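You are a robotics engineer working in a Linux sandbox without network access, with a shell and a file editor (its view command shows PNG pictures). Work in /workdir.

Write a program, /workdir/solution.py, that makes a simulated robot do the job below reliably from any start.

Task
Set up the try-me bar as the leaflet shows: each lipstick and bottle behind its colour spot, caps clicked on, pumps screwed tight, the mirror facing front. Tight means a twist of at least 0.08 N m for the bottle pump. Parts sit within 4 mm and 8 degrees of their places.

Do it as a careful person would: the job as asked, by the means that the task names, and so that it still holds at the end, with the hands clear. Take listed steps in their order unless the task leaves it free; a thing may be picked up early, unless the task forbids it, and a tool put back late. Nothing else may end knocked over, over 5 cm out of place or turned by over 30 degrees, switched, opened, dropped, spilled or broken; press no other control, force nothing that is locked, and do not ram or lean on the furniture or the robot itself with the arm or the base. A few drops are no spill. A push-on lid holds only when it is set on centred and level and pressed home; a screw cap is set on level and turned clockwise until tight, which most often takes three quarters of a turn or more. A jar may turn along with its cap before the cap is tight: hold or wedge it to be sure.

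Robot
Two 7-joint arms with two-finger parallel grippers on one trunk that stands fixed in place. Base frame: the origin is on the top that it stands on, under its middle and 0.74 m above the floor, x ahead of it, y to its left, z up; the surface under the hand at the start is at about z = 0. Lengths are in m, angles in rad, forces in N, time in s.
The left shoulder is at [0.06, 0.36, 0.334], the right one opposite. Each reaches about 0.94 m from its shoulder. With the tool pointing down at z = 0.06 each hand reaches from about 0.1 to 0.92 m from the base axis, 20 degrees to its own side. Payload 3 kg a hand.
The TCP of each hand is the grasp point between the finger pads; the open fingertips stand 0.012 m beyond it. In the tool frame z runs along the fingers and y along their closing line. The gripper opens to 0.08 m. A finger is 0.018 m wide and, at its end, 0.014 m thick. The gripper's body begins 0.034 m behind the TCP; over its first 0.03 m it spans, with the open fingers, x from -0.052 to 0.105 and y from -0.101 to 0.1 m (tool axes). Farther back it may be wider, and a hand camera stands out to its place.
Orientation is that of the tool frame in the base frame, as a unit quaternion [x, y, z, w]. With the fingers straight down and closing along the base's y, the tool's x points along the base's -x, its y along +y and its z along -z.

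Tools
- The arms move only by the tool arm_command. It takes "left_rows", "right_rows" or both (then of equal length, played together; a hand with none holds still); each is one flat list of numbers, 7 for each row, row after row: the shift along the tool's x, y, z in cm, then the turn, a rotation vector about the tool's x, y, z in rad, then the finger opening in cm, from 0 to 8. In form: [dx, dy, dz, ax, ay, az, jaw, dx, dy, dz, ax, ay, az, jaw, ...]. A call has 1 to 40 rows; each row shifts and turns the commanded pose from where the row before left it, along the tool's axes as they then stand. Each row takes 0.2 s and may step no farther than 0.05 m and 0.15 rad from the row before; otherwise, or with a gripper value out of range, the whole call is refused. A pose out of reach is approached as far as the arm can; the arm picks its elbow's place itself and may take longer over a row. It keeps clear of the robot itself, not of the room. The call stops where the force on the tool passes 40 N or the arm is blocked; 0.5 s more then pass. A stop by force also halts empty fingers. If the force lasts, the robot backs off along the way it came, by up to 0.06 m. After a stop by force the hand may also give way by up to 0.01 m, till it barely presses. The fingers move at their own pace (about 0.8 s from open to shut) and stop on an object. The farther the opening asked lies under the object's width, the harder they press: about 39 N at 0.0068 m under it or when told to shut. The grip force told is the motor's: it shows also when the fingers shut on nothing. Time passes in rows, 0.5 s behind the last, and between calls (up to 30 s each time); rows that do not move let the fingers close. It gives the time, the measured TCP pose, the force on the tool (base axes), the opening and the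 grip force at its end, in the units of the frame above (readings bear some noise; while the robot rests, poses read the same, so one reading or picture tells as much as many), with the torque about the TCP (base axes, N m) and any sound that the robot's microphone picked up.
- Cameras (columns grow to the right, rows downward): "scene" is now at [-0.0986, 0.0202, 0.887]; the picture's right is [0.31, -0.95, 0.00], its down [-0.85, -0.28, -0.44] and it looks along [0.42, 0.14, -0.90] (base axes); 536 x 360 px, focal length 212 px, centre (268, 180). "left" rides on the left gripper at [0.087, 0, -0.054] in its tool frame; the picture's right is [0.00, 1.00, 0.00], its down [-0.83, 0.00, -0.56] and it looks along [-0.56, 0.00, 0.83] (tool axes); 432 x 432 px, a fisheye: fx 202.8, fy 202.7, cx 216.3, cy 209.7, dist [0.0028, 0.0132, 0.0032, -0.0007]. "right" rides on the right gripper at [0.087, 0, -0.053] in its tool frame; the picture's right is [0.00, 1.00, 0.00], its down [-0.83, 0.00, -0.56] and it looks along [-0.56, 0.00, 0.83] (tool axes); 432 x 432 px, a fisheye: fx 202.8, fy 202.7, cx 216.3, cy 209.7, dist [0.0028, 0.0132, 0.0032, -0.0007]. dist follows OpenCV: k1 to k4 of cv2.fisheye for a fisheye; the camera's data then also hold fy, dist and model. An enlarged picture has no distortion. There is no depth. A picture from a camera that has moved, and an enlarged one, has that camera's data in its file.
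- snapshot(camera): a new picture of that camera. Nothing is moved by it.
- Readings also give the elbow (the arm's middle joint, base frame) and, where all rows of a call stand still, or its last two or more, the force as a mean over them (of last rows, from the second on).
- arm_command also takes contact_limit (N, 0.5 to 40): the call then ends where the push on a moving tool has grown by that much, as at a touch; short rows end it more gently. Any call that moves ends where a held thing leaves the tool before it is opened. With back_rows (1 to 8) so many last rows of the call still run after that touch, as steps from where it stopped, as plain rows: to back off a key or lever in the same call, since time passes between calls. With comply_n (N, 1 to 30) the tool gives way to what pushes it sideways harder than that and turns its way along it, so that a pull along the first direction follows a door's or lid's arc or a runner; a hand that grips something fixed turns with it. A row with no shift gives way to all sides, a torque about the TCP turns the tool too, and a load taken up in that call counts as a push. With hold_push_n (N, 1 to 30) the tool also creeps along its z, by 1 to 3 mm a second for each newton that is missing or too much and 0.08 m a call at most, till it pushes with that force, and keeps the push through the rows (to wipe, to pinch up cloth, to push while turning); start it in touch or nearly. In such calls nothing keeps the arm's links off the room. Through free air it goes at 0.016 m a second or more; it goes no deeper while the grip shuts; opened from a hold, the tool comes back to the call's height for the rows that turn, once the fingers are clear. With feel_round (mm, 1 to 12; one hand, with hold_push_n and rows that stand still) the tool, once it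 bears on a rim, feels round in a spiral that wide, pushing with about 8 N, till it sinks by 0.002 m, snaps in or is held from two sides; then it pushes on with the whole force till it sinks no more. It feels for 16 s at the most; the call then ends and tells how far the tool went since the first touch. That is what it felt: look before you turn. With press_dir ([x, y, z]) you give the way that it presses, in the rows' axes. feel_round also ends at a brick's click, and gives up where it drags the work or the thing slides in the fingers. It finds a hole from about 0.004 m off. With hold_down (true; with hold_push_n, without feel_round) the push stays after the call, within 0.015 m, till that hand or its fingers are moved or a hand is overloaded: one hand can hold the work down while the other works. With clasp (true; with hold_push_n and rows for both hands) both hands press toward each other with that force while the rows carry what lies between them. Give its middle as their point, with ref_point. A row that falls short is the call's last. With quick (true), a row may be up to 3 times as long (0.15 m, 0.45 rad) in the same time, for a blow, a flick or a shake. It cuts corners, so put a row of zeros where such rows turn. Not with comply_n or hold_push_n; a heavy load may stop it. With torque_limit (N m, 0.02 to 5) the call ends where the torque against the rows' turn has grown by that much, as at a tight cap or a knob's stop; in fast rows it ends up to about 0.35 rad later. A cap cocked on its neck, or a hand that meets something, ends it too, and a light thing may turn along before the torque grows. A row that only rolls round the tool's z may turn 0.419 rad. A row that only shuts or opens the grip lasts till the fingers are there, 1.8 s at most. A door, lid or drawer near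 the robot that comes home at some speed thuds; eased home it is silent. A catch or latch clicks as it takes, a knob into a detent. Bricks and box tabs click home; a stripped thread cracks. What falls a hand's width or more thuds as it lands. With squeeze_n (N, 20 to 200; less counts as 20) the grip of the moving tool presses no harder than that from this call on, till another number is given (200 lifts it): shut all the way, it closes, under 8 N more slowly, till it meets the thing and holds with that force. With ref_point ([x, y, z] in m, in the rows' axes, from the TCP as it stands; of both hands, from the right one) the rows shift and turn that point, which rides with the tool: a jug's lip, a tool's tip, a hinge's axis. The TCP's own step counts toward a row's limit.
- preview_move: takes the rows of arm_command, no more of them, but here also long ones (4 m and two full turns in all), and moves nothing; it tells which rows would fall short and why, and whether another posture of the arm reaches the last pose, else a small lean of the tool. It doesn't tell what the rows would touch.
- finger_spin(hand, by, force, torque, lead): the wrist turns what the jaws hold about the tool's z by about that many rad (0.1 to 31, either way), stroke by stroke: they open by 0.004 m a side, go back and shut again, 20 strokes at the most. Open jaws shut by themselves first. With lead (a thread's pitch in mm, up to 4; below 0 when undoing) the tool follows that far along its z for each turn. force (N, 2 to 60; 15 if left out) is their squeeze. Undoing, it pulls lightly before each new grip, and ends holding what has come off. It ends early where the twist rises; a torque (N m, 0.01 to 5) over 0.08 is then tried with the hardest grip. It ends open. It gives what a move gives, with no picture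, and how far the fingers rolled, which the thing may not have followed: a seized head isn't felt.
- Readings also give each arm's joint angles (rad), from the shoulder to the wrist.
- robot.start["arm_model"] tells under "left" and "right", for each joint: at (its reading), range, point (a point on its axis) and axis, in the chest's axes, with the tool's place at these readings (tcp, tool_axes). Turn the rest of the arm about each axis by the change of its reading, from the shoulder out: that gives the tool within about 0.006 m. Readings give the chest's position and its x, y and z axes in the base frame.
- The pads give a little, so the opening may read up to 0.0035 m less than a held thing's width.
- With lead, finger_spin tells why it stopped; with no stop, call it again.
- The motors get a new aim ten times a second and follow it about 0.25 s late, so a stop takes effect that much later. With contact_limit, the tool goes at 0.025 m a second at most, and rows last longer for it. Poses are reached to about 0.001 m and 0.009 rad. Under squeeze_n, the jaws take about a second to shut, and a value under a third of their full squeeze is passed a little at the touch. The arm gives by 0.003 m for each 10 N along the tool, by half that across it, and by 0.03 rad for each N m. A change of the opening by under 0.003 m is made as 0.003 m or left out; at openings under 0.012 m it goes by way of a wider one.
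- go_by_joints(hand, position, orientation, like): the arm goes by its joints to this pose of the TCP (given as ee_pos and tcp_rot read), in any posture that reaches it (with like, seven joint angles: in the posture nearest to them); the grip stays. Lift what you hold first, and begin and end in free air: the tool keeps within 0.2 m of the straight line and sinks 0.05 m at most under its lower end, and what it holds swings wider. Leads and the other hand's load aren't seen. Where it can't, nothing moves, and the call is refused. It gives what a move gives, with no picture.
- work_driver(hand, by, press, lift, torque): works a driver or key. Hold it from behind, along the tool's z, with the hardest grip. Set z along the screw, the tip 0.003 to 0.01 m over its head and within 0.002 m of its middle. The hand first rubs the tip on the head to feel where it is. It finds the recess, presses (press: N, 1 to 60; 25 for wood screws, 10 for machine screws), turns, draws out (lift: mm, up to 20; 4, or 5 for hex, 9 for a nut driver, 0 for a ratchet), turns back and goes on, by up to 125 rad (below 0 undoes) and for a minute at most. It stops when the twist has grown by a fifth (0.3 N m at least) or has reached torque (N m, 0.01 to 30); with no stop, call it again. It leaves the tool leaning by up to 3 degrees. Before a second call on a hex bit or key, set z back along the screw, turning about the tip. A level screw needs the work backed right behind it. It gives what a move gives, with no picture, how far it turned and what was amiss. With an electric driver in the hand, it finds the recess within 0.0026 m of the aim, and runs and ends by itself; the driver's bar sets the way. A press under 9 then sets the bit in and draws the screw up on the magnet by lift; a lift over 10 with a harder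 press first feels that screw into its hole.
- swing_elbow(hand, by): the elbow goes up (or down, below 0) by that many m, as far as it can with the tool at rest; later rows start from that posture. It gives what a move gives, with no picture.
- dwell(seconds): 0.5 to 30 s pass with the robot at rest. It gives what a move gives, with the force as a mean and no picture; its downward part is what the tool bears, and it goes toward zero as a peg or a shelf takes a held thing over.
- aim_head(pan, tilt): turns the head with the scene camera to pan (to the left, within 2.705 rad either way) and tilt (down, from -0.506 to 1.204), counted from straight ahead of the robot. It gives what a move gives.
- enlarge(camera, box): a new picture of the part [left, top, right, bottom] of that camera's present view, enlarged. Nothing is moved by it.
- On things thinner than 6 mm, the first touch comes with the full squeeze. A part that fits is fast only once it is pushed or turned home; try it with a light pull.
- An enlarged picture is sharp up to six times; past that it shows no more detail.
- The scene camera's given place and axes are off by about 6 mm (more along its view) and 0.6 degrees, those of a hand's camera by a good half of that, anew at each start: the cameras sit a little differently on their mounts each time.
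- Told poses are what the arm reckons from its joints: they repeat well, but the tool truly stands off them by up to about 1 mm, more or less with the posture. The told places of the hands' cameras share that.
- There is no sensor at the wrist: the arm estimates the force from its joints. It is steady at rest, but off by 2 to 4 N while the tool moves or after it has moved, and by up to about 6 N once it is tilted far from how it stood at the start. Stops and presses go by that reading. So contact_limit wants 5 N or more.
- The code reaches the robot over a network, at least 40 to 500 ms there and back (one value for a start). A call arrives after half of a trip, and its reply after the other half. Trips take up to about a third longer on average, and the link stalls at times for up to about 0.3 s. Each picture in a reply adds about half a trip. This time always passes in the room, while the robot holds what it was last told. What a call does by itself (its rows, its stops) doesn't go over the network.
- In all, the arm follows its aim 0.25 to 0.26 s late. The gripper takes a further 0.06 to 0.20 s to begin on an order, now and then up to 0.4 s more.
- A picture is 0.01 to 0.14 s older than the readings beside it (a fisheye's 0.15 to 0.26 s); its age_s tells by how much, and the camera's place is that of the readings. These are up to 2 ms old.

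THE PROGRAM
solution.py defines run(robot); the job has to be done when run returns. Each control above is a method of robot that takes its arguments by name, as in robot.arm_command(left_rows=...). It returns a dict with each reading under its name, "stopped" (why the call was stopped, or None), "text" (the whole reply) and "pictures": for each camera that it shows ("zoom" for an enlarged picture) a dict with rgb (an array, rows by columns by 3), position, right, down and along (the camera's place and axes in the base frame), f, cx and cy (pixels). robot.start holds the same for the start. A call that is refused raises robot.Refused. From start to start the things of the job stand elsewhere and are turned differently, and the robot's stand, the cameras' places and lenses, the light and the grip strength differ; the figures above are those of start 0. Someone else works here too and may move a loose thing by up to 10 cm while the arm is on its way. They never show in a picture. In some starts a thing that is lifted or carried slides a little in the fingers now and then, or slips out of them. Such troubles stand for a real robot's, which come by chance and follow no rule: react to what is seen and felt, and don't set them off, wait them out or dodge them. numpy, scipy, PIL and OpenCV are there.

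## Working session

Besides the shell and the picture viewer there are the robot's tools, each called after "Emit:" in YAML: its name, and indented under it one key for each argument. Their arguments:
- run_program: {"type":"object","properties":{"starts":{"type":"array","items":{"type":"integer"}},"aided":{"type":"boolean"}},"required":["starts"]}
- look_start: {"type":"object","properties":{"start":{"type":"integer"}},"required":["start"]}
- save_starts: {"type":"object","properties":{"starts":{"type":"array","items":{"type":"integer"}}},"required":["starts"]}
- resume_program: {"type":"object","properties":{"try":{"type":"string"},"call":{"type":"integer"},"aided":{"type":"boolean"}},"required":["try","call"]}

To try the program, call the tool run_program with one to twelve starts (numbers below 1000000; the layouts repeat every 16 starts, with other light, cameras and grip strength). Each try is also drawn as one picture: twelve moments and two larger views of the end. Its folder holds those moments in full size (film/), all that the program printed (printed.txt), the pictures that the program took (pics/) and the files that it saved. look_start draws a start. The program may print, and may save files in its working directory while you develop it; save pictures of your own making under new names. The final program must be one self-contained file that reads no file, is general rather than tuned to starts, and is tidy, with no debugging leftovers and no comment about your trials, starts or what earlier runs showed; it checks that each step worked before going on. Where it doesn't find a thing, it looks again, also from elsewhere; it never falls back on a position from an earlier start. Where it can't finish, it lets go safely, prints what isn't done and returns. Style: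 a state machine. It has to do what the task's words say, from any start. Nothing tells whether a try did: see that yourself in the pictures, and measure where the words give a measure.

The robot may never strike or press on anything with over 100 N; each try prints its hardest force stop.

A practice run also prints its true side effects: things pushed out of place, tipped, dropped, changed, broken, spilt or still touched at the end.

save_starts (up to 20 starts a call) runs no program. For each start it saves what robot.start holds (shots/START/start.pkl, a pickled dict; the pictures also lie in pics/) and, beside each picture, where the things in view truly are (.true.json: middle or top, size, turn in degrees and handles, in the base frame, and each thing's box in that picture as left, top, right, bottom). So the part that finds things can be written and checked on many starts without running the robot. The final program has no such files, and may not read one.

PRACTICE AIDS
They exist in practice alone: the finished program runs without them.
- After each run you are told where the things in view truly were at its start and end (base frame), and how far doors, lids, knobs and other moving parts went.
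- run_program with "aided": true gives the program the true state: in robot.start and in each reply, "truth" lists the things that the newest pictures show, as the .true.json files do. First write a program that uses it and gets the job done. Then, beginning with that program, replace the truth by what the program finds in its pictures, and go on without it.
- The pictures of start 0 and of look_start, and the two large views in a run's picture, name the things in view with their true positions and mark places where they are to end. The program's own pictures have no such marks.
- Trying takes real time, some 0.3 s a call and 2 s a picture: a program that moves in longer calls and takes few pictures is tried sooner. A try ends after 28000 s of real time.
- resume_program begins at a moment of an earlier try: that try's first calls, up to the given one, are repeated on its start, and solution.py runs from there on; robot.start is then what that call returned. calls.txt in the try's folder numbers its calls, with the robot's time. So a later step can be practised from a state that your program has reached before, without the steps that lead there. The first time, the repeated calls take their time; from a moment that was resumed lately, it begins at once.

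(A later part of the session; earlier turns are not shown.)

```bash
cd /workdir; cat src/p6*.py
```

```text
# ---------------------------------------------------------------- planning

TILTS = np.array([0, 12, -12, 24, 36, 48]) * DEG
SIDE_TILTS = np.outer((1, -1), (34, 42, 50, 58, 74, 90, 106, 122, 138)).ravel() * DEG
ACROSS = upright(yaw=np.pi / 2)
JAW_SLACK, NEARLY_SHUT = 10 * MM, 1 * MM
LONGEST_ROLL, LONGEST_PUSH, RUN_UP = 20 * MM, 0.16, 3.5 * MM
STROKE = 1.0
STOP_COST, OUT_OF_REACH = 6, 60
WORK_AREA = Block(396, 1076, -100, 100, x=375, y=15)


@dataclass(eq=False)
class Place:
    """Where a thing belongs. seat is its pose in the bar's frame. Counted from there, it enters at the
    height entry, has to be well centred at the height rim, and rests at the height loose till it is
    fastened to the thing in the place on."""
    kind: Kind
    seat: np.ndarray
    entry: float
    rim: float
    loose: float = 0.0
    on: "Place" = None
    thing: Thing = None
    done: bool = False
    setbacks: int = 0

    @property
    def name(self):
        return f"{self.kind.name} of the {self.on.name}" if self.on else self.kind.name


ASIDE = Place(None, None, 10 * MM, 16 * MM)
IN_REST = Place(None, None, 18 * MM, 18 * MM)
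ROLLED, PUSHED = Place(None, None, 0, 0), Place(None, None, 0, 0)


def leaflet_steps(views, bar):
    """The places of the bar, step by step in the leaflet's order."""
    def pocket(kind, x, y, floor):
        depth = (BAR_TOP - floor) * MM
        return Place(kind, upright(x * MM, y * MM, floor * MM), depth, depth)

    bottles = [pocket(kind, x, 40, 10)
               for kind, x in zip(spot_order(views, bar, BOTTLES, SPOT_PLACES[4:]), BOTTLE_COLUMNS)]
    lipsticks = [pocket(kind, x, -28, 16)
                 for kind, x in zip(spot_order(views, bar, LIPSTICKS, SPOT_PLACES[:4]), LIPSTICK_COLUMNS)]
    pumps = [Place(PUMP, raised(bottle.seat, 62 * MM), 59 * MM, 11.3 * MM, 6 * MM, bottle) for bottle in bottles]
    caps = [Place(CAP, raised(lipstick.seat, 36 * MM), 35 * MM, 15 * MM, on=lipstick) for lipstick in lipsticks]
    return [bottles, pumps, [pocket(POT, 112, 40, 12)], [pocket(MIRROR, 36, 52, 10)], lipsticks, caps]


class Relief:
    """How high the given points stand over each place of the table, with wider and wider margins."""

    CELL, LOW, SIZE = 2 * MM, np.array([-0.1, -0.8]), np.array([500, 800])
    ASIDE = np.array([2, 4, 6, 10, 16, 24]) * MM
    ABOVE = np.array([1, 2, 3, 6, 12, 20]) * MM
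    COSTS = np.array([np.inf, 12, 6, 3, 2, 1])

    def __init__(self, points):
        layers = [np.zeros(self.SIZE, np.float32)]
        np.maximum.at(layers[0], self.cells(points), np.float32(points[:, 2]))
        for more in np.diff(self.ASIDE, prepend=0):
            layers.append(cv2.dilate(layers[-1], disc(round(more / self.CELL))))
        self.layers = np.dstack(layers[1:])

    def cells(self, points):
        return tuple(np.int32((points[:, :2] - self.LOW) / self.CELL).clip(0, self.SIZE - 1).T)

    def sunk(self, points):
        """For each margin aside, how far the points reach under the relief."""
        return (self.layers[self.cells(points)] - points[:, 2:]).max(0, initial=-1)

    def rise(self, points):
        """How far the points have to rise to be well clear."""
        return max(self.sunk(points)[-1], 45 * MM - points[:, 2].min()) + self.ABOVE[-1]

    def crowding(self, T, opening):
        """A cost for the hand in the pose T that grows as it nears things; infinite where it would touch."""
        skin = hand_shape(round(opening / MM)).skin(8 * MM)
        points, tips = apply(T, skin), skin[:, 2] > 0
        near = (self.sunk(points[tips]) > -MM) | (self.sunk(points[~tips]) > -self.ABOVE)
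        return self.COSTS[near].sum()

    def free_spots(self):
        """Places within easy reach that have much free table round them, well apart from each other."""
        places = TABLE_TOP[WORK_AREA.distance(TABLE_TOP) < -20 * MM]
        room = self.CELL * ndimage.distance_transform_edt(self.layers[..., 0] == 0)[self.cells(places)]
        while room.max() > 40 * MM:
            yield places[room.argmax()]
            room *= norm(places - places[room.argmax()]) > 0.13

    def blinds(self, T, point):
        """Whether something hides the point from the camera of a hand in the pose T."""
        return self.sunk(np.linspace((T @ CAMERA_MOUNT)[:3, 3], point, 30)[:-9])[0] > 0


def strain(arm, T):
    """A cost for the pose T, or for each of many, that grows towards the arm's limits; infinite beyond them."""
    distance, bearing, twist = arm.posture(T)
    lean, cant = np.arccos(-T[..., 2, 2].clip(-1, 1)), np.abs(T[..., 2, 1])
    outward = np.arcsin((T[..., 0, 2] * np.cos(bearing) + T[..., 1, 2] * np.sin(bearing)).clip(-1, 1))
    nearest = np.maximum(WRIST_NEAREST - WRIST_ASIDE * (1 - np.cos(outward)), 0.11 + 0.55 * outward)
    spare = np.min([distance - nearest, (WRIST_FARTHEST - distance) / 5, (WRIST_TWIST - np.abs(twist)) / 10], 0)
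    across = (-arm.sign * bearing - 1 + 1.2 * (lean - 0.5).clip(0)).clip(0)
    cost = 1.5 * np.exp(-spare / 0.025) + (6 + 30 * (lean - 0.5).clip(0)) * across + 10 * np.maximum(lean - 0.85, cant)
    for D, doubt in arm.doubts:
        cost += doubt * np.exp(-(((T - D)[..., :3, :] / (0.6, 0.6, 0.6, 25 * MM)) ** 2).sum((-2, -1)))
    beyond = (spare < 0) | (arm.wall_room(T) < 0) | (lean > 62 * DEG) | (cant > 0.45) | (cost > 0.7 * OUT_OF_REACH)
    return np.where(beyond, np.inf, cost)


def side_holds(kind):
    """The ways to hold a thing from the side: the tool's point and tilt, and a cost. The fingertips reach
    well past its axis, or only so far that they stay clear of what it lies on."""
    for (rank, height), tilt in itertools.product(enumerate(kind.waists), SIDE_TILTS):
        tips = 12 * MM * abs(np.sin(tilt)) + 9 * MM * abs(np.cos(tilt))
        deep, shallow = (min(kind.width / 2 - clear * MM, tips) for clear in (1.5, 3))
        for past in {deep, 8 * MM if kind is MIRROR else shallow}:
            point = ACROSS @ upright(np.sign(tilt) * (tips - past), z=height * MM)
            yield point, tilt, 16 + 2 * rank + 0.5 * abs(past / MM - 8)
        if kind is MIRROR:
            yield upright(np.sign(tilt) * 22 * MM, z=height * MM), tilt, 14 + 2 * rank


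@functools.lru_cache
def holds(kind, fallen=False):
    """The ways to hold a thing of this kind: the tool's pose in the thing's frame, each with a cost."""
    ways = [(upright(z=height * MM), tilt, rank + 1.5 * rank ** 2 + 8 * abs(tilt))
            for rank, height in enumerate(kind.grips) for tilt in TILTS]
    ways += [(ACROSS @ point, tilt, cost + 8) for point, tilt, cost in ways if kind is MIRROR]
    ways += side_holds(kind) if fallen else []
    hand, found = hand_shape(round(WIDE_OPEN / MM)), []
    for (point, tilt, cost), side in itertools.product(ways, (0, np.pi) if kind is MIRROR else (0,)):
        hold = upright(yaw=side) @ point @ DOWN @ pose(turn=(0, tilt, 0))
        if hand.distance(apply(inverse(hold), kind.shape.skin(2 * MM))).min() > 1.5 * MM:
            found.append((hold, cost + (tilt < 0)))
    return found


def span(kind, hold):
    """The width of the thing between the fingers."""
    return 2 * kind.shape.high[0] if kind is MIRROR and abs(hold[0, 1]) > 0.5 else kind.width


@functools.lru_cache
def spins(kind):
    """The turns about its own axis that make no difference to a thing of this kind."""
    step = 2 * np.pi if kind is MIRROR else kind.shape.period or 15 * DEG
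    return np.array([upright(yaw=yaw) for yaw in np.arange(0, 2 * np.pi - DEG, step)])


@dataclass
class Plan:
    """How a thing gets to the pose goal of a place; hold is the tool's pose in the thing's frame.
    With no goal, the thing is fastened where it is."""
    cost: float
    arm: Arm
    thing: Thing
    hold: np.ndarray
    place: Place
    goal: np.ndarray = None
    tries: int = 0

    @property
    def width(self):
        return span(self.thing.kind, self.hold)

    @property
    def opening(self):
        return NEARLY_SHUT if self.place in (ROLLED, PUSHED) else min(self.width + JAW_SLACK, WIDE_OPEN)


def lying_poses(thing, spot):
    """The poses in which a thing may be laid down on this spot, with the same side up as now."""
    shape, roll = thing.kind.shape, np.arctan2(*thing.pose[2, :2])
    lying = pose(turn=(np.pi / 2, 0, 0)) @ upright(yaw=roll - wrapped(roll, np.pi / 2)) @ pose(-shape.middle)
    lying = raised(lying, -shape.around(lying, 0)[:, 2].min())
    return [upright(*spot, yaw * DEG) @ lying for yaw in range(0, 360, 30)]


def rolling_touches(thing, way):
    """The tool's poses with the shut fingertips on top of a round thing, ready to roll it this way, with costs."""
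    shape, hand = thing.kind.shape, hand_shape(round(NEARLY_SHUT / MM)).skin(4 * MM)
    own, tips = Relief(apply(thing.pose, shape.skin(1.5 * MM))), hand[hand[:, 2] > 0]
    for turn in spins(thing.kind) @ DOWN:
        ahead = (apply(turn, tips) @ way).max() - 15 * MM
        T = pose(apply(thing.pose, shape.solids[0].middle) + ahead * way) @ turn
        yield raised(T, own.sunk(apply(T, tips))[0]), 8 * abs(np.prod(way @ turn[:3, :2]))


def pushing_touches(thing, way):
    """The tool's poses with the shut fingertips just behind a thing, ready to push it this way, with costs."""
    shape, hand = thing.kind.shape, hand_shape(round(NEARLY_SHUT / MM)).skin(4 * MM)
    middle, skin = apply(thing.pose, shape.solids[0].middle), apply(thing.pose, shape.skin(2 * MM))
    level = max(skin[:, 2].min(), 0) + (2 if thing.kind in (MIRROR, PUMP) else 4) * MM
    left, fingers = np.cross((0, 0, 1), way), hand[hand[:, 2] > -30 * MM]
    for yaw, tilt, aside in itertools.product(np.arange(0, 360, 15) * DEG, (0, 0.45, -0.45), (0, -0.8, 0.8)):
        half = (9 + 6 * abs(np.cos(yaw))) * MM
        T = upright(*middle + aside * half * left, np.arctan2(way[1], way[0]) + yaw) @ DOWN @ pose(turn=(0, tilt, 0))
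        T = raised(T, level - apply(T, fingers)[:, 2].min())
        points, face = apply(T, fingers), skin[np.abs((skin - T[:3, 3]) @ left) < half + 8 * MM]
        ahead = (face @ way).min() - (points[points[:, 2] < skin[:, 2].max()] @ way).max() - RUN_UP
        yield pose(ahead * way) @ T, 8 * (abs(aside) + abs(tilt) + abs(np.sin(2 * yaw))) + 45 * MM / half


def stroke(place, shift):
    """How the fingertips move to roll or to push a thing on by this shift."""
    return 1.5 * shift - (0, 0, MM) if place is ROLLED else shift + RUN_UP * unit(shift)


class Planner:
    """Plans what the arms can do with a thing, among the others that the relief shows."""

    def __init__(self, arms, relief, thing):
        self.arms, self.relief, self.thing = arms, relief, thing
        self.spins, self.holds, self.costs = spins(thing.kind), holds(thing.kind, thing.fallen), {}
        self.from_above = [abs(hold[2, 2]) < 0.3 for hold, _ in self.holds]

    def hand_costs(self, poses, opening):
        """The cost of having the hand in each of the poses, for each arm."""
        costs = np.array([strain(arm, poses) for arm in self.arms])
        for k in np.flatnonzero(costs.min(0) < np.inf):
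            crowding = self.relief.crowding(poses[k], opening)
            blind = crowding < np.inf and self.relief.blinds(poses[k], poses[k, :3, 3] - (0, 0, 24 * MM))
            costs[:, k] += crowding + 3 * blind
        for arm, k in np.argwhere((costs < np.inf) & (poses[:, 2, 2] > -0.99)):
            if self.relief.sunk(self.arms[arm].underside(poses[k]))[-1] > -5 * MM:
                costs[arm, k] = np.inf
        return costs

    def grasp_costs(self, T):
        """The cost of having the open hand round the thing in the pose T, for each arm, hold and spin."""
        if T.tobytes() not in self.costs:
            self.costs[T.tobytes()] = np.stack(
                [awkward / 2 + self.hand_costs(T @ self.spins @ hold, span(self.thing.kind, hold) + JAW_SLACK)
                 for hold, awkward in self.holds], 1)
        return self.costs[T.tobytes()]

    def carries(self, *stages):
        """The plans to bring the thing on by way of one stop, a place and a pose, of each stage. Each plan is for
        the first move and bears the cost of all. At the last stop the camera is best kept in front."""
        taking, onward = self.grasp_costs(self.thing.pose), None
        if taking.min() == np.inf or not all(stages):
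            return []
        for stage in stages[::-1]:
            giving = np.array([self.grasp_costs(raised(T, place.loose)) for place, T in stage])
            if onward is None:
                giving += [2 * (1 + (self.spins @ hold)[:, 1, 0]) for hold, _ in self.holds]
            else:
                giving += STOP_COST + (giving + onward).min((1, 2, 3), keepdims=True)
            onward = giving.min((0, 3), keepdims=True)
        costs, plans = taking.min(-1) + giving.min(-1), []
        for stop, arm, way in np.argwhere(costs < np.inf):
            (place, goal), (hold, _) = stages[0][stop], self.holds[way]
            taken, given = self.spins[[taking[arm, way].argmin(), giving[stop, arm, way].argmin()]]
            plans.append(Plan(costs[stop, arm, way], self.arms[arm], self.thing, taken @ hold, place,
                              goal @ given @ inverse(taken)))
        return plans

    def beds(self, *more):
        """The stops at which the thing can be laid down: on the free spots of the table, and on these."""
        skin = self.thing.kind.shape.skin(6 * MM)
        return [(ASIDE, T) for spot in (*self.relief.free_spots(), *more) for T in lying_poses(self.thing, spot)
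                if self.relief.sunk(apply(T, skin))[-2] < 2 * MM]

    def clear_runs(self, way):
        """The distances that the lying thing can go this way and then be taken from above, each after its cost."""
        shape, T, relief = self.thing.kind.shape, self.thing.pose, self.relief
        skin, under = apply(T, shape.skin(4 * MM)) + (0, 0, MM), apply(T, [shape.solids[0].middle])
        under[0, 2] = skin[:, 2].min() - 5 * MM
        skin = skin[relief.layers[relief.cells(skin)][:, 2] < skin[:, 2]]
        for distance in np.arange(8 * MM, LONGEST_PUSH, 8 * MM):
            if not len(skin) or relief.sunk(skin + distance * way)[0] > 0 or relief.sunk(under + distance * way)[0] < 0:
                break
            if WORK_AREA.distance(under + distance * way) <= max(WORK_AREA.distance(under), 0):
                grasp = self.grasp_costs(pose(distance * way) @ T)[:, self.from_above].min()
                yield grasp + distance / (8 * MM), distance

    def shifts(self):
        """The plans to bring a lying thing that the fingers cannot get round to free ground."""
        T = self.thing.pose
        if np.sin(lean_of(T)) < 0.5 or self.grasp_costs(T)[:, self.from_above].min() < np.inf:
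            return
        for angle in range(0, 360, 30):
            way = apply(upright(yaw=angle * DEG), unit(T[:3, 2] * (1, 1, 0)))
            cost, distance = min(self.clear_runs(way), default=(np.inf, 0))
            place, touches = PUSHED, pushing_touches
            if angle % 90:
                cost, distance = 1.5 * cost + 10, min(distance, 2 * LONGEST_ROLL)
            elif angle % 180 and not self.thing.kind.shape.period:
                place, touches, distance = ROLLED, rolling_touches, min(distance, LONGEST_ROLL)
            for touch, awkward in touches(self.thing, way) if cost < np.inf else ():
                track = np.linspace(touch, pose(stroke(place, distance * way)) @ touch, int(distance / (12 * MM)) + 2)
                costs = cost + awkward + self.hand_costs(track, NEARLY_SHUT).max(1)
                yield from (Plan(total, arm, self.thing, inverse(T) @ touch, place, pose(distance * way) @ T)
                            for arm, total in zip(self.arms, costs) if total < np.inf)

    def fastenings(self, place):
        """The plans to grip the thing, which sits loose in this place, with room for the strokes."""
        (hold, _), thing = self.holds[0], self.thing
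        sweep = np.array([upright(yaw=-share * STROKE) @ hold for share in np.linspace(-0.2, 1.6, 7)])
        for spin in self.spins:
            costs = self.hand_costs(thing.pose @ spin @ sweep, place.kind.width + JAW_SLACK).mean(1)
            yield from (Plan(cost, arm, thing, spin @ hold, place)
                        for arm, cost in zip(self.arms, costs) if cost < np.inf)
```

```bash
cd /workdir; sed -n 1,300p src/p7*.py
```

```text
# ---------------------------------------------------------------- the job

BAR_VANTAGES = ((0.04, 0.08, 0.27, 30), (0.02, -0.06, 0.21, 0), (0, 0.07, 0.2, -90),
                (0.02, -0.1, 0.29, -90), (-0.02, 0, 0.23, -150))
VANTAGES = (((0.21, 0.08), (0.3, 0.08, -80)), ((0.52, 0.17), (0.42, 0.14, 0)), ((0.38, 0.42), (0.42, 0.3, 70)),
            ((0.38, 0.42), (0.55, 0.29, 105)), ((0.36, 0.22), (0.42, 0.34, -100)), ((0.38, 0.42), (0.48, 0.6, -91)))
NUDGES = np.array([(0, 0), (1.2, 0), (-1.2, 0), (0.5, 1.1), (-0.5, -1.1), (0.7, -1.1), (-0.7, 1.1),
                   (2.2, 0.5), (-2.2, -0.5), (2.2, -0.7), (-2.2, 0.7)]) * MM
OVER_GRIP, HOVER = 45 * MM, 4 * MM
STILL_SEATED, NEWLY_SEATED = 0.41, 0.52
EASY = 16
MOVES_PER_THING, MISSES_PER_THING, SETBACKS_PER_PLACE, SETBACKS_IN_ALL = 10, 6, 9, 30

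State = enum.Enum("State", "CALIBRATE SURVEY EXAMINE CHOOSE PREPARE APPROACH TOUCH REACH SHIFT GRIP CARRY SET_DOWN "
                           "SEAT CLICK SCREW RELEASE INSPECT RECOVER VERIFY FINISH END")


def patch(x, y, half):
    return corners_of((x - half, y - half, 0), (x + half, y + half, 0.06))


def vantage(arm, T):
    """A pose within easy reach in which the hand points down from about the upright pose T."""
    return arm.within_reach(upright(np.clip(T[0, 3], 0.22, 0.55), *T[1:3, 3], yaw_of(T)) @ DOWN)


def overlook(T):
    return raised(T, 0.28 - T[2, 3])


class Job:
    """The state machine: each state is the method of its name, which returns the next state.

    views are those of the last survey; in_hand is the pose of the carried thing in the tool's frame.
    """

    def __init__(self, robot):
        self.rig, self.table = Rig(robot), Table()
        self.steps, self.views = [], []
        self.plan = self.in_hand = None
        self.surveys = self.setbacks = 0

    def run(self):
        state = State.CALIBRATE
        while state is not State.END:
            try:
                state = getattr(self, state.name.lower())()
            except (Setback, self.rig.robot.Refused) as setback:
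                print(f"{state.name.lower()}: {setback}")
                self.setbacks += 1
                state = State.END if state is State.FINISH else State.RECOVER
        undone = [place.name for place in self.places if not place.done] if self.steps else ["everything"]
        print("Not done: " + ", ".join(undone) if undone else "The try-me bar is set up.")

    # ---- states

    def calibrate(self):
        """Finds the bar, mends the three cameras on its spots and reads the spots' colours."""
        self.find_backdrop()
        bar = self.table.bar.pose = self.seek_bar()
        views = []
        for arm in self.rig.arms:
            views += self.bar_views(arm, BAR_VANTAGES)
            bar = calibrate(arm.camera, views[-len(BAR_VANTAGES):], bar, 0.05)
        self.make_way()
        views.append(self.rig.look(BAR.shape.around(bar, 20 * MM)))
        self.table.bar.pose = calibrate(self.rig.camera, views[-1:], bar, 1e-5)
        self.steps = leaflet_steps(views, bar)
        return State.SURVEY

    def survey(self):
        """Looks over the whole table, each time from other sides, for what has moved or is lost."""
        views = self.views = list(self.hand_views())
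        self.find_backdrop()
        views.append(self.rig.look(*(corners_of((x, y, 0), (x + 0.22, y + 0.4, 0.04))
                                     for x in (0.09, 0.29, 0.49) for y in (-0.53, -0.15, 0.23))))
        self.table.review_bar(views)
        self.table.review(views, self.loose_things(), ALIKE_PERHAPS)
        self.review_places(views, [place for place in self.places if place.thing])
        self.table.search(views)
        self.review_places(views, [place for place in self.places if not place.thing])
        self.table.map_clutter(views)
        return State.EXAMINE

    def examine(self):
        """Looks from close by wherever the survey hints at a thing that is still lost, as it may lie there."""
        lost = [thing for thing in self.table.things if thing.pose is None and thing.kind.badge]
        for thing in (thing for thing in lost if thing.misses < MISSES_PER_THING):
            if not any(self.look_round(thing, lead) for lead in self.table.leads(self.views, thing)):
                thing.misses += 1
        self.table.map_clutter(self.views)
        for thing in lost:
            if thing.pose is None and thing.misses < MISSES_PER_THING / 2:
                raise Setback(f"the {thing.kind.name} is not in sight")
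        return State.CHOOSE

    def choose(self):
        """Plans the next move of the first step that is still open."""
        self.plan = None
        for step in self.steps:
            places = [place for place in step if not place.done and place.setbacks < SETBACKS_PER_PLACE
                      and (place.on is None or place.on.done)]
            if places:
                plans = next(filter(None, self.options(places)), None)
                if plans:
                    self.plan = min(plans, key=lambda plan: plan.cost)
                    return State.PREPARE
                for place in places:
                    place.setbacks += 3
                self.table.cluttered = None
                raise Setback(f"the {places[0].kind.name} is not in sight, or not in reach")
        return State.VERIFY

    def prepare(self):
        """Brings the arm into play and makes sure that it can go all the way."""
        plan, arm = self.plan, self.plan.arm
        ends = [T @ plan.hold for T in (plan.thing.pose, plan.goal) if T is not None]
        self.make_way(arm)
        arm.swing(np.mean([arm.posture(T)[1] for T in ends]))
        there = [*self.way(arm, arm.aim, overlook(ends[0]), None, 0.2), *steps_between(overlook(ends[0]), ends[0], 0.1)]
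        onward = self.way(arm, ends[0], ends[-1], (plan.thing.kind.shape, inverse(plan.hold)), 0.2)
        if arm.reaches(there + onward):
            return State.APPROACH
        arm.doubts.append((ends[-1] if arm.reaches(there) else ends[0], OUT_OF_REACH))
        return State.CHOOSE

    def approach(self):
        """Goes over the thing and makes sure that it and its neighbours are still there."""
        arm, thing, hold = self.plan.arm, self.plan.thing, self.plan.hold
        arm.jaw = self.plan.opening
        self.travel(arm, overlook(thing.pose @ hold))
        near = [other for other in self.loose_things() if gap(other.pose, thing.pose) < 0.2 and not other.fallen]
        self.table.review([arm.look(patch(*thing.pose[:2, 3], 0.11))], near, ALIKE_STILL)
        for other in near:
            if other.pose is None:
                raise Setback(f"the {other.kind.name} is no longer where it was")
        return State.TOUCH if self.plan.place is ROLLED else State.REACH

    def touch(self):
        """Sets the fingertips lightly on a lying thing."""
        if abs(self.plan.arm.sink_to(self.centre()[2, 3], 8 * MM)) > 6 * MM:
            raise Setback(f"the fingertips did not meet the {self.plan.thing.kind.name}")
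        return State.SHIFT

    def reach(self):
        """Centres the fingers over the thing and lowers them beside it."""
        arm, thing, goal = self.plan.arm, self.plan.thing, self.centre()
        if arm.sink_to(goal[2, 3] + 2 * MM * thing.fallen) > 2.5 * MM:
            raise Setback(f"the hand met something beside the {thing.kind.name}")
        arm.settle(goal)
        if self.plan.place is PUSHED:
            return State.SHIFT
        return State.SCREW if self.plan.goal is None and thing.kind is PUMP else State.GRIP

    def shift(self):
        """Rolls or pushes a lying thing gently towards free ground."""
        arm, place, shift = self.plan.arm, self.plan.place, (self.plan.goal - self.plan.thing.pose)[:3, 3]
        arm.play(steps_between(arm.aim, pose(stroke(place, shift)) @ arm.aim, max(2.5 * MM, norm(shift) / 35)),
                 contact_limit=15 if place is ROLLED else 9)
        if place is PUSHED:
            arm.move(pose(-4 * MM * unit(shift)) @ arm.aim)
        arm.move(raised(arm.aim, 60 * MM))
        return State.INSPECT

    def grip(self):
        """Shuts the fingers on the thing and sees how it sits between them."""
        arm, thing, shape = self.plan.arm, self.plan.thing, self.plan.thing.kind.shape
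        self.rig.heard = ""
        arm.grip(0, thing.kind.squeeze)
        if abs(arm.opening - self.plan.width) > 4 * MM:
            raise Setback(f"the fingers did not close on the {thing.kind.name}")
        if self.plan.goal is None:
            return State.CLICK
        self.in_hand = inverse(self.plan.hold)
        T = arm.tool @ self.in_hand
        T = raised(T, thing.pose[2, 3] - T[2, 3])
        view = arm.look(shape.around(T, 12 * MM)).behind(self.table.screens(thing))
        T = search_edges([view], shape, [T], spread_over(3.2 * MM, 0.8 * MM), 0.4 * MM)
        thing.pose = fit_edges([view], shape, T, (1, 1, 0, 0, 0, 0))
        self.in_hand = inverse(arm.tool) @ thing.pose
        thing.lose()
        return State.CARRY

    def carry(self):
        """Brings the thing over its place."""
        plan = self.plan
        self.travel(plan.arm, raised(plan.goal, plan.place.entry + 20 * MM) @ inverse(self.in_hand))
        return State.SET_DOWN if plan.place is ASIDE else State.SEAT

    def set_down(self):
        """Lowers the thing till the table bears it."""
        if self.plan.arm.sink_to((self.plan.goal @ inverse(self.in_hand))[2, 3], 6 * MM) > ASIDE.rim:
            raise Setback(f"the {self.plan.thing.kind.name} meets something above the table")
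        return State.RELEASE

    def seat(self):
        """Lines the thing up with its place by sight, then tries round about till it goes all the way down."""
        arm, place = self.plan.arm, self.plan.place
        in_hand = self.measure_load()
        goal = self.measure_goal() @ inverse(in_hand)
        arm.move(raised(goal, place.entry + HOVER))
        if arm.sink_to(goal[2, 3] + place.rim + HOVER) < HOVER:
            for nudge in NUDGES * (1.8 if self.plan.tries % 2 and not place.on else 1):
                shift = apply(upright(yaw=yaw_of(goal)), (*nudge, place.rim + HOVER))
                arm.settle(pose(shift) @ goal, in_hand[:3, 3])
                if arm.sink_to(goal[2, 3] + place.loose, 5 * MM) < 0.6 * (place.rim - place.loose):
                    return State.CLICK if place.kind is CAP else State.RELEASE
        raise Setback(f"the {self.plan.thing.kind.name} does not go down into its place")

    def click(self):
        """Presses the cap till it snaps home; one that stays silent a second time was home already."""
        for force in (14, 19, 25):
            if "snap" not in self.rig.heard:
                self.plan.arm.feel_down(12 * MM, force)
        if "snap" in self.rig.heard or self.plan.goal is None:
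            self.join(self.plan.thing, self.plan.place)
        return State.RELEASE

    def screw(self):
        """Turns the pump, stroke by stroke, till it is tight."""
        arm, start = self.plan.arm, self.plan.arm.aim
        for _ in range(24):
            reply = self.rig.act("finger_spin", hand=arm.side, by=STROKE, force=20, torque=0.13, lead=3)
            arm.aim = arm.tool
            if reply["stopped"]:
                break
            arm.move(raised(start, arm.tool[2, 3] - start[2, 3]))
        if "torque asked for" not in str(reply["stopped"]):
            raise Setback("the pump did not get tight")
        self.plan.place.done = True
        return State.RELEASE

    def release(self):
        """Opens the fingers as wide as there is room, so that the thing clings to neither, and lifts them off it."""
        arm, relief = self.plan.arm, self.relief(self.plan.thing)
        openings = (self.plan.opening + more * MM for more in (14, 10, 6, 0))
        arm.grip(min(openings, key=lambda opening: max(relief.crowding(arm.aim, opening), 6)))
        arm.move(drawn_up(arm.aim, 60 * MM))
        return State.INSPECT

    def inspect(self):
        """Makes sure that the thing has stayed where it was put."""
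        arm, thing, place, self.in_hand = self.plan.arm, self.plan.thing, self.plan.place, None
        if place in self.places:
            place.thing = thing
            self.review_places([arm.look(thing.kind.shape.around(self.seat_of(place), 15 * MM))], [place])
            if place.thing is None or (self.plan.goal is None and not place.done):
                raise Setback(f"the {thing.kind.name} is off its place")
            return State.CHOOSE
        thing.pose = self.plan.goal
        thing.moves += 1
        if place is ASIDE and not thing.fallen:
            self.look_closely(arm, thing)
        elif not self.look_round(thing, apply(thing.pose, thing.kind.shape.middle)):
            raise Setback(f"the {thing.kind.name} is not where it was put")
        for own in self.places:
            if own.kind is thing.kind:
                own.setbacks = min(own.setbacks, SETBACKS_PER_PLACE // 2)
        return State.CHOOSE

    def recover(self):
        """With the thing still in the hand, tries once more, then puts it back; else lets go and takes stock."""
        plan, self.plan = self.plan, None
        in_hand, self.in_hand = self.in_hand, None
        if plan:
            arm = plan.arm
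            plan.tries += 1
            plan.place.setbacks += 1
            if in_hand is not None:
                arm.grip(0, plan.thing.kind.squeeze)
            if in_hand is not None and arm.holding:
                arm.doubts.append((plan.goal @ plan.hold, 8))
                if plan.tries == 2:
                    from_rest = plan.thing.kind.shape.wobbles(plan.thing.trace) and self.table.known(REST)
                    plan.place, plan.goal = IN_REST if from_rest else ASIDE, plan.thing.trace
                if plan.tries < 5:
                    self.plan, self.in_hand = plan, in_hand
                    return State.CARRY
                arm.sink_to(0)
            elif plan.thing.pose is not None:
                arm.doubts.append((plan.thing.pose @ plan.hold, 8))
            if arm.jaw == 0:
                arm.grip(arm.opening + JAW_SLACK)
            arm.move(raised(arm.aim, max(0.2 - arm.aim[2, 3], 0)))
            arm.grip(WIDE_OPEN)
        if self.setbacks > SETBACKS_IN_ALL:
            return State.FINISH
        return State.SURVEY if self.steps else State.CALIBRATE

    def verify(self):
        """Makes sure that all that was done still holds."""
        done = [place for place in self.places if place.done]
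        views = self.bar_views(min(self.rig.arms, key=lambda arm: arm.sign * arm.aim[1, 3]), BAR_VANTAGES[::3], 0.1)
        self.make_way()
        views.append(self.rig.look(BAR.shape.around(raised(self.table.bar.pose, 50 * MM), 55 * MM)))
        self.table.review_bar(views)
        self.review_places(views, done)
        for place in done:
```

```bash
cd /workdir; sed -n 301,570p src/p7*.py
```

```text
            if not place.done:
                place.setbacks += 3
                raise Setback(f"the {place.name} is no longer in its place")
        return State.FINISH

    def finish(self):
        """Takes both hands away."""
        self.make_way()
        return State.END

    # ---- what is known

    @property
    def places(self):
        return [place for step in self.steps for place in step]

    def seat_of(self, place):
        return self.table.bar.pose @ place.seat

    def loose_things(self):
        placed = [place.thing for place in self.places]
        return [thing for thing in self.table.things[2:] if thing.pose is not None and thing not in placed]

    def wanted(self, places):
        return [thing for thing in self.loose_things() if any(place.kind is thing.kind for place in places)]

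    def join(self, cap, place):
        """Counts the cap, which is home in this place, as a part of its lipstick from now on."""
        self.table.things.remove(cap)
        self.steps[-1].remove(place)
        place.on.kind = place.on.thing.kind = CAPPED[place.on.kind]
        self.plan, self.in_hand = replace(self.plan, thing=place.on.thing, place=place.on), None

    def review_places(self, views, places):
        """Notes in which of the places the views show their things; what bears another thing is there, too."""
        for place in places[::-1]:
            thing = place.thing or next(iter(self.table.lost(place.kind)), None)
            if thing and (place.on is None or place.on.thing):
                shares = {height: self.table.share_seen(views, thing, raised(self.seat_of(place), height))
                          for height in {0, place.loose}}
                height = 0 if shares[0] + (0.2 if place.done else -0.2) > shares[place.loose] else place.loose
                there = max(shares.values()) > (STILL_SEATED if place.thing else NEWLY_SEATED)
                there |= any(top.on is place and top.thing for top in self.places)
                thing.lose()
                place.thing, thing.pose = (thing, raised(self.seat_of(place), height)) if there else (None, None)
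                place.done = there and not height and (place.done or not place.on)

    def relief(self, *but, coming=(), fixtures=True):
        shapes = [*self.table.screens(*but), *coming]
        if fixtures:
            shapes += [STAND, (WALL, self.rig.wall), *(arm.column for arm in self.rig.arms)]
        return Relief(np.concatenate([self.table.clutter, *(apply(T, shape.skin(3 * MM)) for shape, T in shapes)]))

    # ---- planning

    def options(self, places):
        """Lists of plans that bring these places on, the most pressing first."""
        wanted = [thing for thing in self.wanted(places) if not thing.fallen]
        fallen = [thing for thing in self.wanted(self.places) if thing.fallen and thing.moves < MOVES_PER_THING]
        for thing in fallen:
            yield from self.righting_plans(thing, places)
        for thing in fallen:
            yield list(self.planner(thing).shifts())
        for thing in fallen:
            yield self.clearing_plans(thing, places)
        yield [plan for place in places if place.thing for plan in self.planner(place.thing).fastenings(place)]
        for thing, cost in self.hemmed_in():
            yield [plan for plan in self.aside_plans(thing) + self.clearing_plans(thing) if plan.cost < cost]
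        plans = [plan for thing in wanted for plan in self.planner(thing).carries(self.seats(thing, places))]
        yield [plan for plan in plans if plan.cost < EASY]
        yield plans + [plan for thing in wanted for plan in self.aside_plans(thing) + self.clearing_plans(thing)]

    def planner(self, thing, gone=(), coming=()):
        return Planner(self.rig.arms, self.relief(thing, *gone, coming=coming), thing)

    def placing_cost(self, thing, **changes):
        plans = self.planner(thing, **changes).carries(self.seats(thing, self.places))
        return min((plan.cost for plan in plans), default=np.inf)

    def seats(self, thing, places):
        """Those of the places that wait for the thing and have no other thing lying over them, with their poses."""
        def covered(place):
            skin = apply(raised(self.seat_of(place), place.entry), place.kind.shape.skin(6 * MM))
            return any(other.kind.shape.distance(apply(inverse(other.pose), skin)).min() < 0
                       for other in self.loose_things() if other.fallen and other is not thing)

        return [(place, self.seat_of(place)) for place in places
                if place.kind is thing.kind and not place.thing and not covered(place)]

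    def stands(self, thing):
        """Where the thing can be stood for a while: on a free spot of the table, or the mirror in its rest."""
        if thing.kind is PUMP or thing.moves >= MOVES_PER_THING:
            return []
        if thing.kind is MIRROR:
            return [(IN_REST, rest.pose @ upright(z=MIRROR.stance[2, 3], yaw=yaw))
                    for rest in self.table.known(REST) for yaw in (0, np.pi)]
        bar = self.table.bar.pose
        spots = [spot for spot in self.relief(thing).free_spots()
                 if thing.fallen or BAR.shape.distance(apply(inverse(bar), spot)) > 0.1]
        return [(ASIDE, upright(*spot, yaw_of(bar) + yaw))
                for spot in spots for yaw in {0, thing.kind.shape.period / 2}]

    def aside_plans(self, thing):
        return self.planner(thing).carries(self.stands(thing), self.seats(thing, self.places))

    def righting_plans(self, thing, places):
        """Lists of plans for a fallen thing: it is stood up for a new grip or put straight in place, at once
        or after it has been laid down another way round, on the table or, if it is the mirror, on its rest."""
        planner, stands = self.planner(thing), self.stands(thing)
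        rests = self.table.known(REST) if thing.kind is MIRROR else []
        beds = planner.beds(*((*rest.pose[:2, 3], REST.shape.high[2]) for rest in rests))
        for stops in range(3):
            yield planner.carries(*[beds] * stops, stands, self.seats(thing, self.places))
            yield planner.carries(*[beds] * stops, self.seats(thing, places))

    def clearing_plans(self, thing, places=()):
        """The plans to put what stands in the way of this thing aside, or in one of the places."""
        def away(T):
            return thing.kind.shape.distance(apply(inverse(thing.pose), T[:3, 3]))

        near = [other for other in self.wanted(self.places) if other is not thing and away(other.pose) < 0.13]
        plans = []
        for other in near if thing.fallen or self.placing_cost(thing, gone=near) < np.inf else ():
            then = min(self.placing_cost(thing, gone=[other]), 55 + 300 * away(other.pose))
            aside = [plan for plan in self.aside_plans(other) if away(plan.goal) > 0.13]
            plans += [replace(plan, cost=plan.cost + then - EASY / 2)
                      for plan in aside + self.planner(other).carries(self.seats(other, places))]
        return plans

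    def hemmed_in(self):
        """The loose things that will be hard to place once the steps before theirs are done, each with that cost."""
        gone, coming = [], []
        for step in self.steps:
            gone += self.wanted(step)
            for thing in self.wanted(step):
                if any(gap(T, thing.pose) < 0.13 for _, T in coming):
                    cost = self.placing_cost(thing, gone=gone, coming=coming)
                    if cost > 2 * EASY:
                        yield thing, cost
            coming += [(place.kind.shape, self.seat_of(place)) for place in step if not place.thing]

    # ---- moving

    def make_way(self, arm=None):
        """Parks each arm but this one."""
        for other in sorted(self.rig.arms, key=lambda other: other.sign * other.aim[1, 3]):
            if other is not arm:
                other.park()

    def way(self, arm, start, goal, load, stride):
        """The poses that take a hand over everything on its way; load is a shape and its pose in the hand."""
        relief, parts = self.relief(fixtures=False), [(hand_shape(opening), np.eye(4)) for opening in (0, 80)]
        skin = np.concatenate([apply(T, shape.skin(8 * MM)) for shape, T in parts + ([load] if load else [])])
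        across = arm.route(*(raised(T, -T[2, 3]) for T in (start, goal)), 0, 0.025)
        level = max(relief.rise(np.concatenate([apply(T, skin), arm.underside(T)])) for T in across)
        return arm.route(start, goal, level, stride)

    def travel(self, arm, goal):
        load = None if self.in_hand is None else (self.plan.thing.kind.shape, self.in_hand)
        arm.follow(self.way(arm, arm.aim, goal, load, 0.035))

    # ---- looking

    def look_from(self, arm, goal, points):
        self.make_way(arm)
        if abs(arm.posture(goal)[1] - arm.posture(arm.aim)[1]) > 0.9:
            arm.swing(arm.posture(goal)[1])
        self.travel(arm, goal)
        return arm.look(points)

    def bar_views(self, arm, vantages, height=0.0):
        """Views of the bar, and of the room over it up to this height."""
        bar = self.table.bar.pose
        room = np.concatenate([BAR.shape.around(raised(bar, z), 15 * MM) for z in (0, height)])
        poses = [upright(bar[0, 3] + x, bar[1, 3] + y * arm.sign, z, yaw * DEG * arm.sign) for x, y, z, yaw in vantages]
        return [self.look_from(arm, vantage(arm, T), room) for T in poses]

    def hand_views(self):
        """Views of all the table from the hands, from other sides each time."""
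        swing = upright(yaw=0.6 * np.sin(2 * self.surveys))
        self.surveys += 1
        for arm, ((u, v), (x, y, yaw)) in itertools.product(self.rig.arms, VANTAGES):
            T = upright(u, v * arm.sign) @ swing @ upright(x - u, (y - v) * arm.sign, 0.31, yaw * DEG * arm.sign)
            if strain(arm, arm.within_reach(T @ DOWN)) < np.inf:
                yield self.look_from(arm, vantage(arm, T), patch(u, v * arm.sign, 0.15))

    def views_round(self, point, half):
        """Close views of the patch round a point, from up to four sides."""
        relief = self.relief()
        ring = [upright(*point[:2], 0.21, yaw * DEG) @ upright(-0.05) @ DOWN for yaw in range(0, 360, 20)]
        arm, ring = max(((arm, [T for T in map(arm.within_reach, ring) if strain(arm, T) < 2
                                and not relief.crowding(T, WIDE_OPEN) and not relief.blinds(T, point)])
                         for arm in self.rig.arms), key=lambda pair: len(pair[1]))
        ring.sort(key=lambda T: arm.posture(T)[2])
        return [self.look_from(arm, T, patch(*point[:2], half)) for T in ring[::max((len(ring) - 1) // 3, 2)]]

    def look_round(self, thing, lead):
        """Looks from all sides for the thing near the lead. Returns whether it is there."""
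        thing.lose()
        views = self.views_round(lead, 0.09 if thing.kind is MIRROR else 0.07)
        alike, T = self.table.identify(views, thing, lead) if views else (0, None)
        if alike > ALIKE_FALLEN:
            thing.pose = T
        return thing.pose is not None

    def find_backdrop(self):
        self.make_way()
        view = self.rig.look(corners_of((0.42, -0.3, 0), (0.75, 0.4, 0.27)))
        self.table.leaflet.pose = find_leaflet(view)
        self.rig.wall = find_wall(view, self.table.leaflet.pose)

    def seek_bar(self):
        for view in itertools.chain([self.rig.look(corners_of((0.15, -0.3, 0), (0.6, 0.35, 0)))], self.hand_views()):
            bar = find_bar(view)
            if bar is not None:
                return bar
        raise Setback("the bar is not in sight")

    def look_closely(self, arm, thing):
        view = arm.look(thing.kind.shape.around(thing.pose, 12 * MM)).behind(self.table.screens(thing))
        T = fit_resting([view], thing.kind.shape, thing.pose, 9 * MM, (0, -6 * DEG, 6 * DEG))
        thing.pose = T if outline_share([view], thing.kind.shape, T) > 0.35 else None
        if thing.pose is None:
            raise Setback(f"the {thing.kind.name} is not where it should be")

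    def centre(self):
        """Brings the fingers right over the thing by sight. Returns the tool's pose for the hold."""
        arm, thing, hold = self.plan.arm, self.plan.thing, self.plan.hold
        for _ in range(3):
            before = thing.pose
            arm.move(drawn_up(before @ hold, OVER_GRIP))
            self.look_closely(arm, thing)
            if gap(before, thing.pose) < 2 * MM and norm(turn_of(inverse(before) @ thing.pose)) < 4 * DEG:
                break
        arm.settle(drawn_up(thing.pose @ hold, OVER_GRIP))
        return thing.pose @ hold

    def measure_load(self):
        """The pose that the carried thing now has in the tool's frame."""
        arm, shape = self.plan.arm, self.plan.thing.kind.shape
        T = arm.tool @ self.in_hand
        view = arm.look(np.concatenate([shape.around(raised(T, z), 8 * MM) for z in (0, -12 * MM)]))
        edge_on = self.plan.width == MIRROR.width and abs(self.plan.hold[0, 3]) < MM
        return inverse(arm.tool) @ (fit_held_edge_on(view, T) if edge_on else fit_held(view, shape, T))

    def measure_goal(self):
        """The plan's goal as the working hand's camera sees it: by the thing to go on, or by the bar."""
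        arm, place = self.plan.arm, self.plan.place
        if place.on or place is IN_REST:
            mark = place.on.thing if place.on else self.table.known(REST)[0]
            points = mark.kind.shape.around(mark.pose, 10 * MM)
        else:
            mark = self.table.bar
            points = apply(mark.pose, (place.seat[0, 3], -20 * MM, BAR_TOP * MM)) + spread_over(0.08, 0.08)
        load = self.plan.thing.kind.shape, arm.tool @ self.in_hand
        view = arm.look(points).behind([*self.table.screens(mark), load])
        if place is IN_REST and len(view.outline(REST.shape, mark.pose)[0]) < 40:
            return self.plan.goal
        T = fit_resting([view], mark.kind.shape, mark.pose, 5 * MM)
        if outline_share([view], mark.kind.shape, T) < 0.3:
            raise Setback(f"the {mark.kind.name} is not where it was")
        return T @ inverse(mark.pose) @ self.plan.goal


def run(robot):
    Job(robot).run()
```

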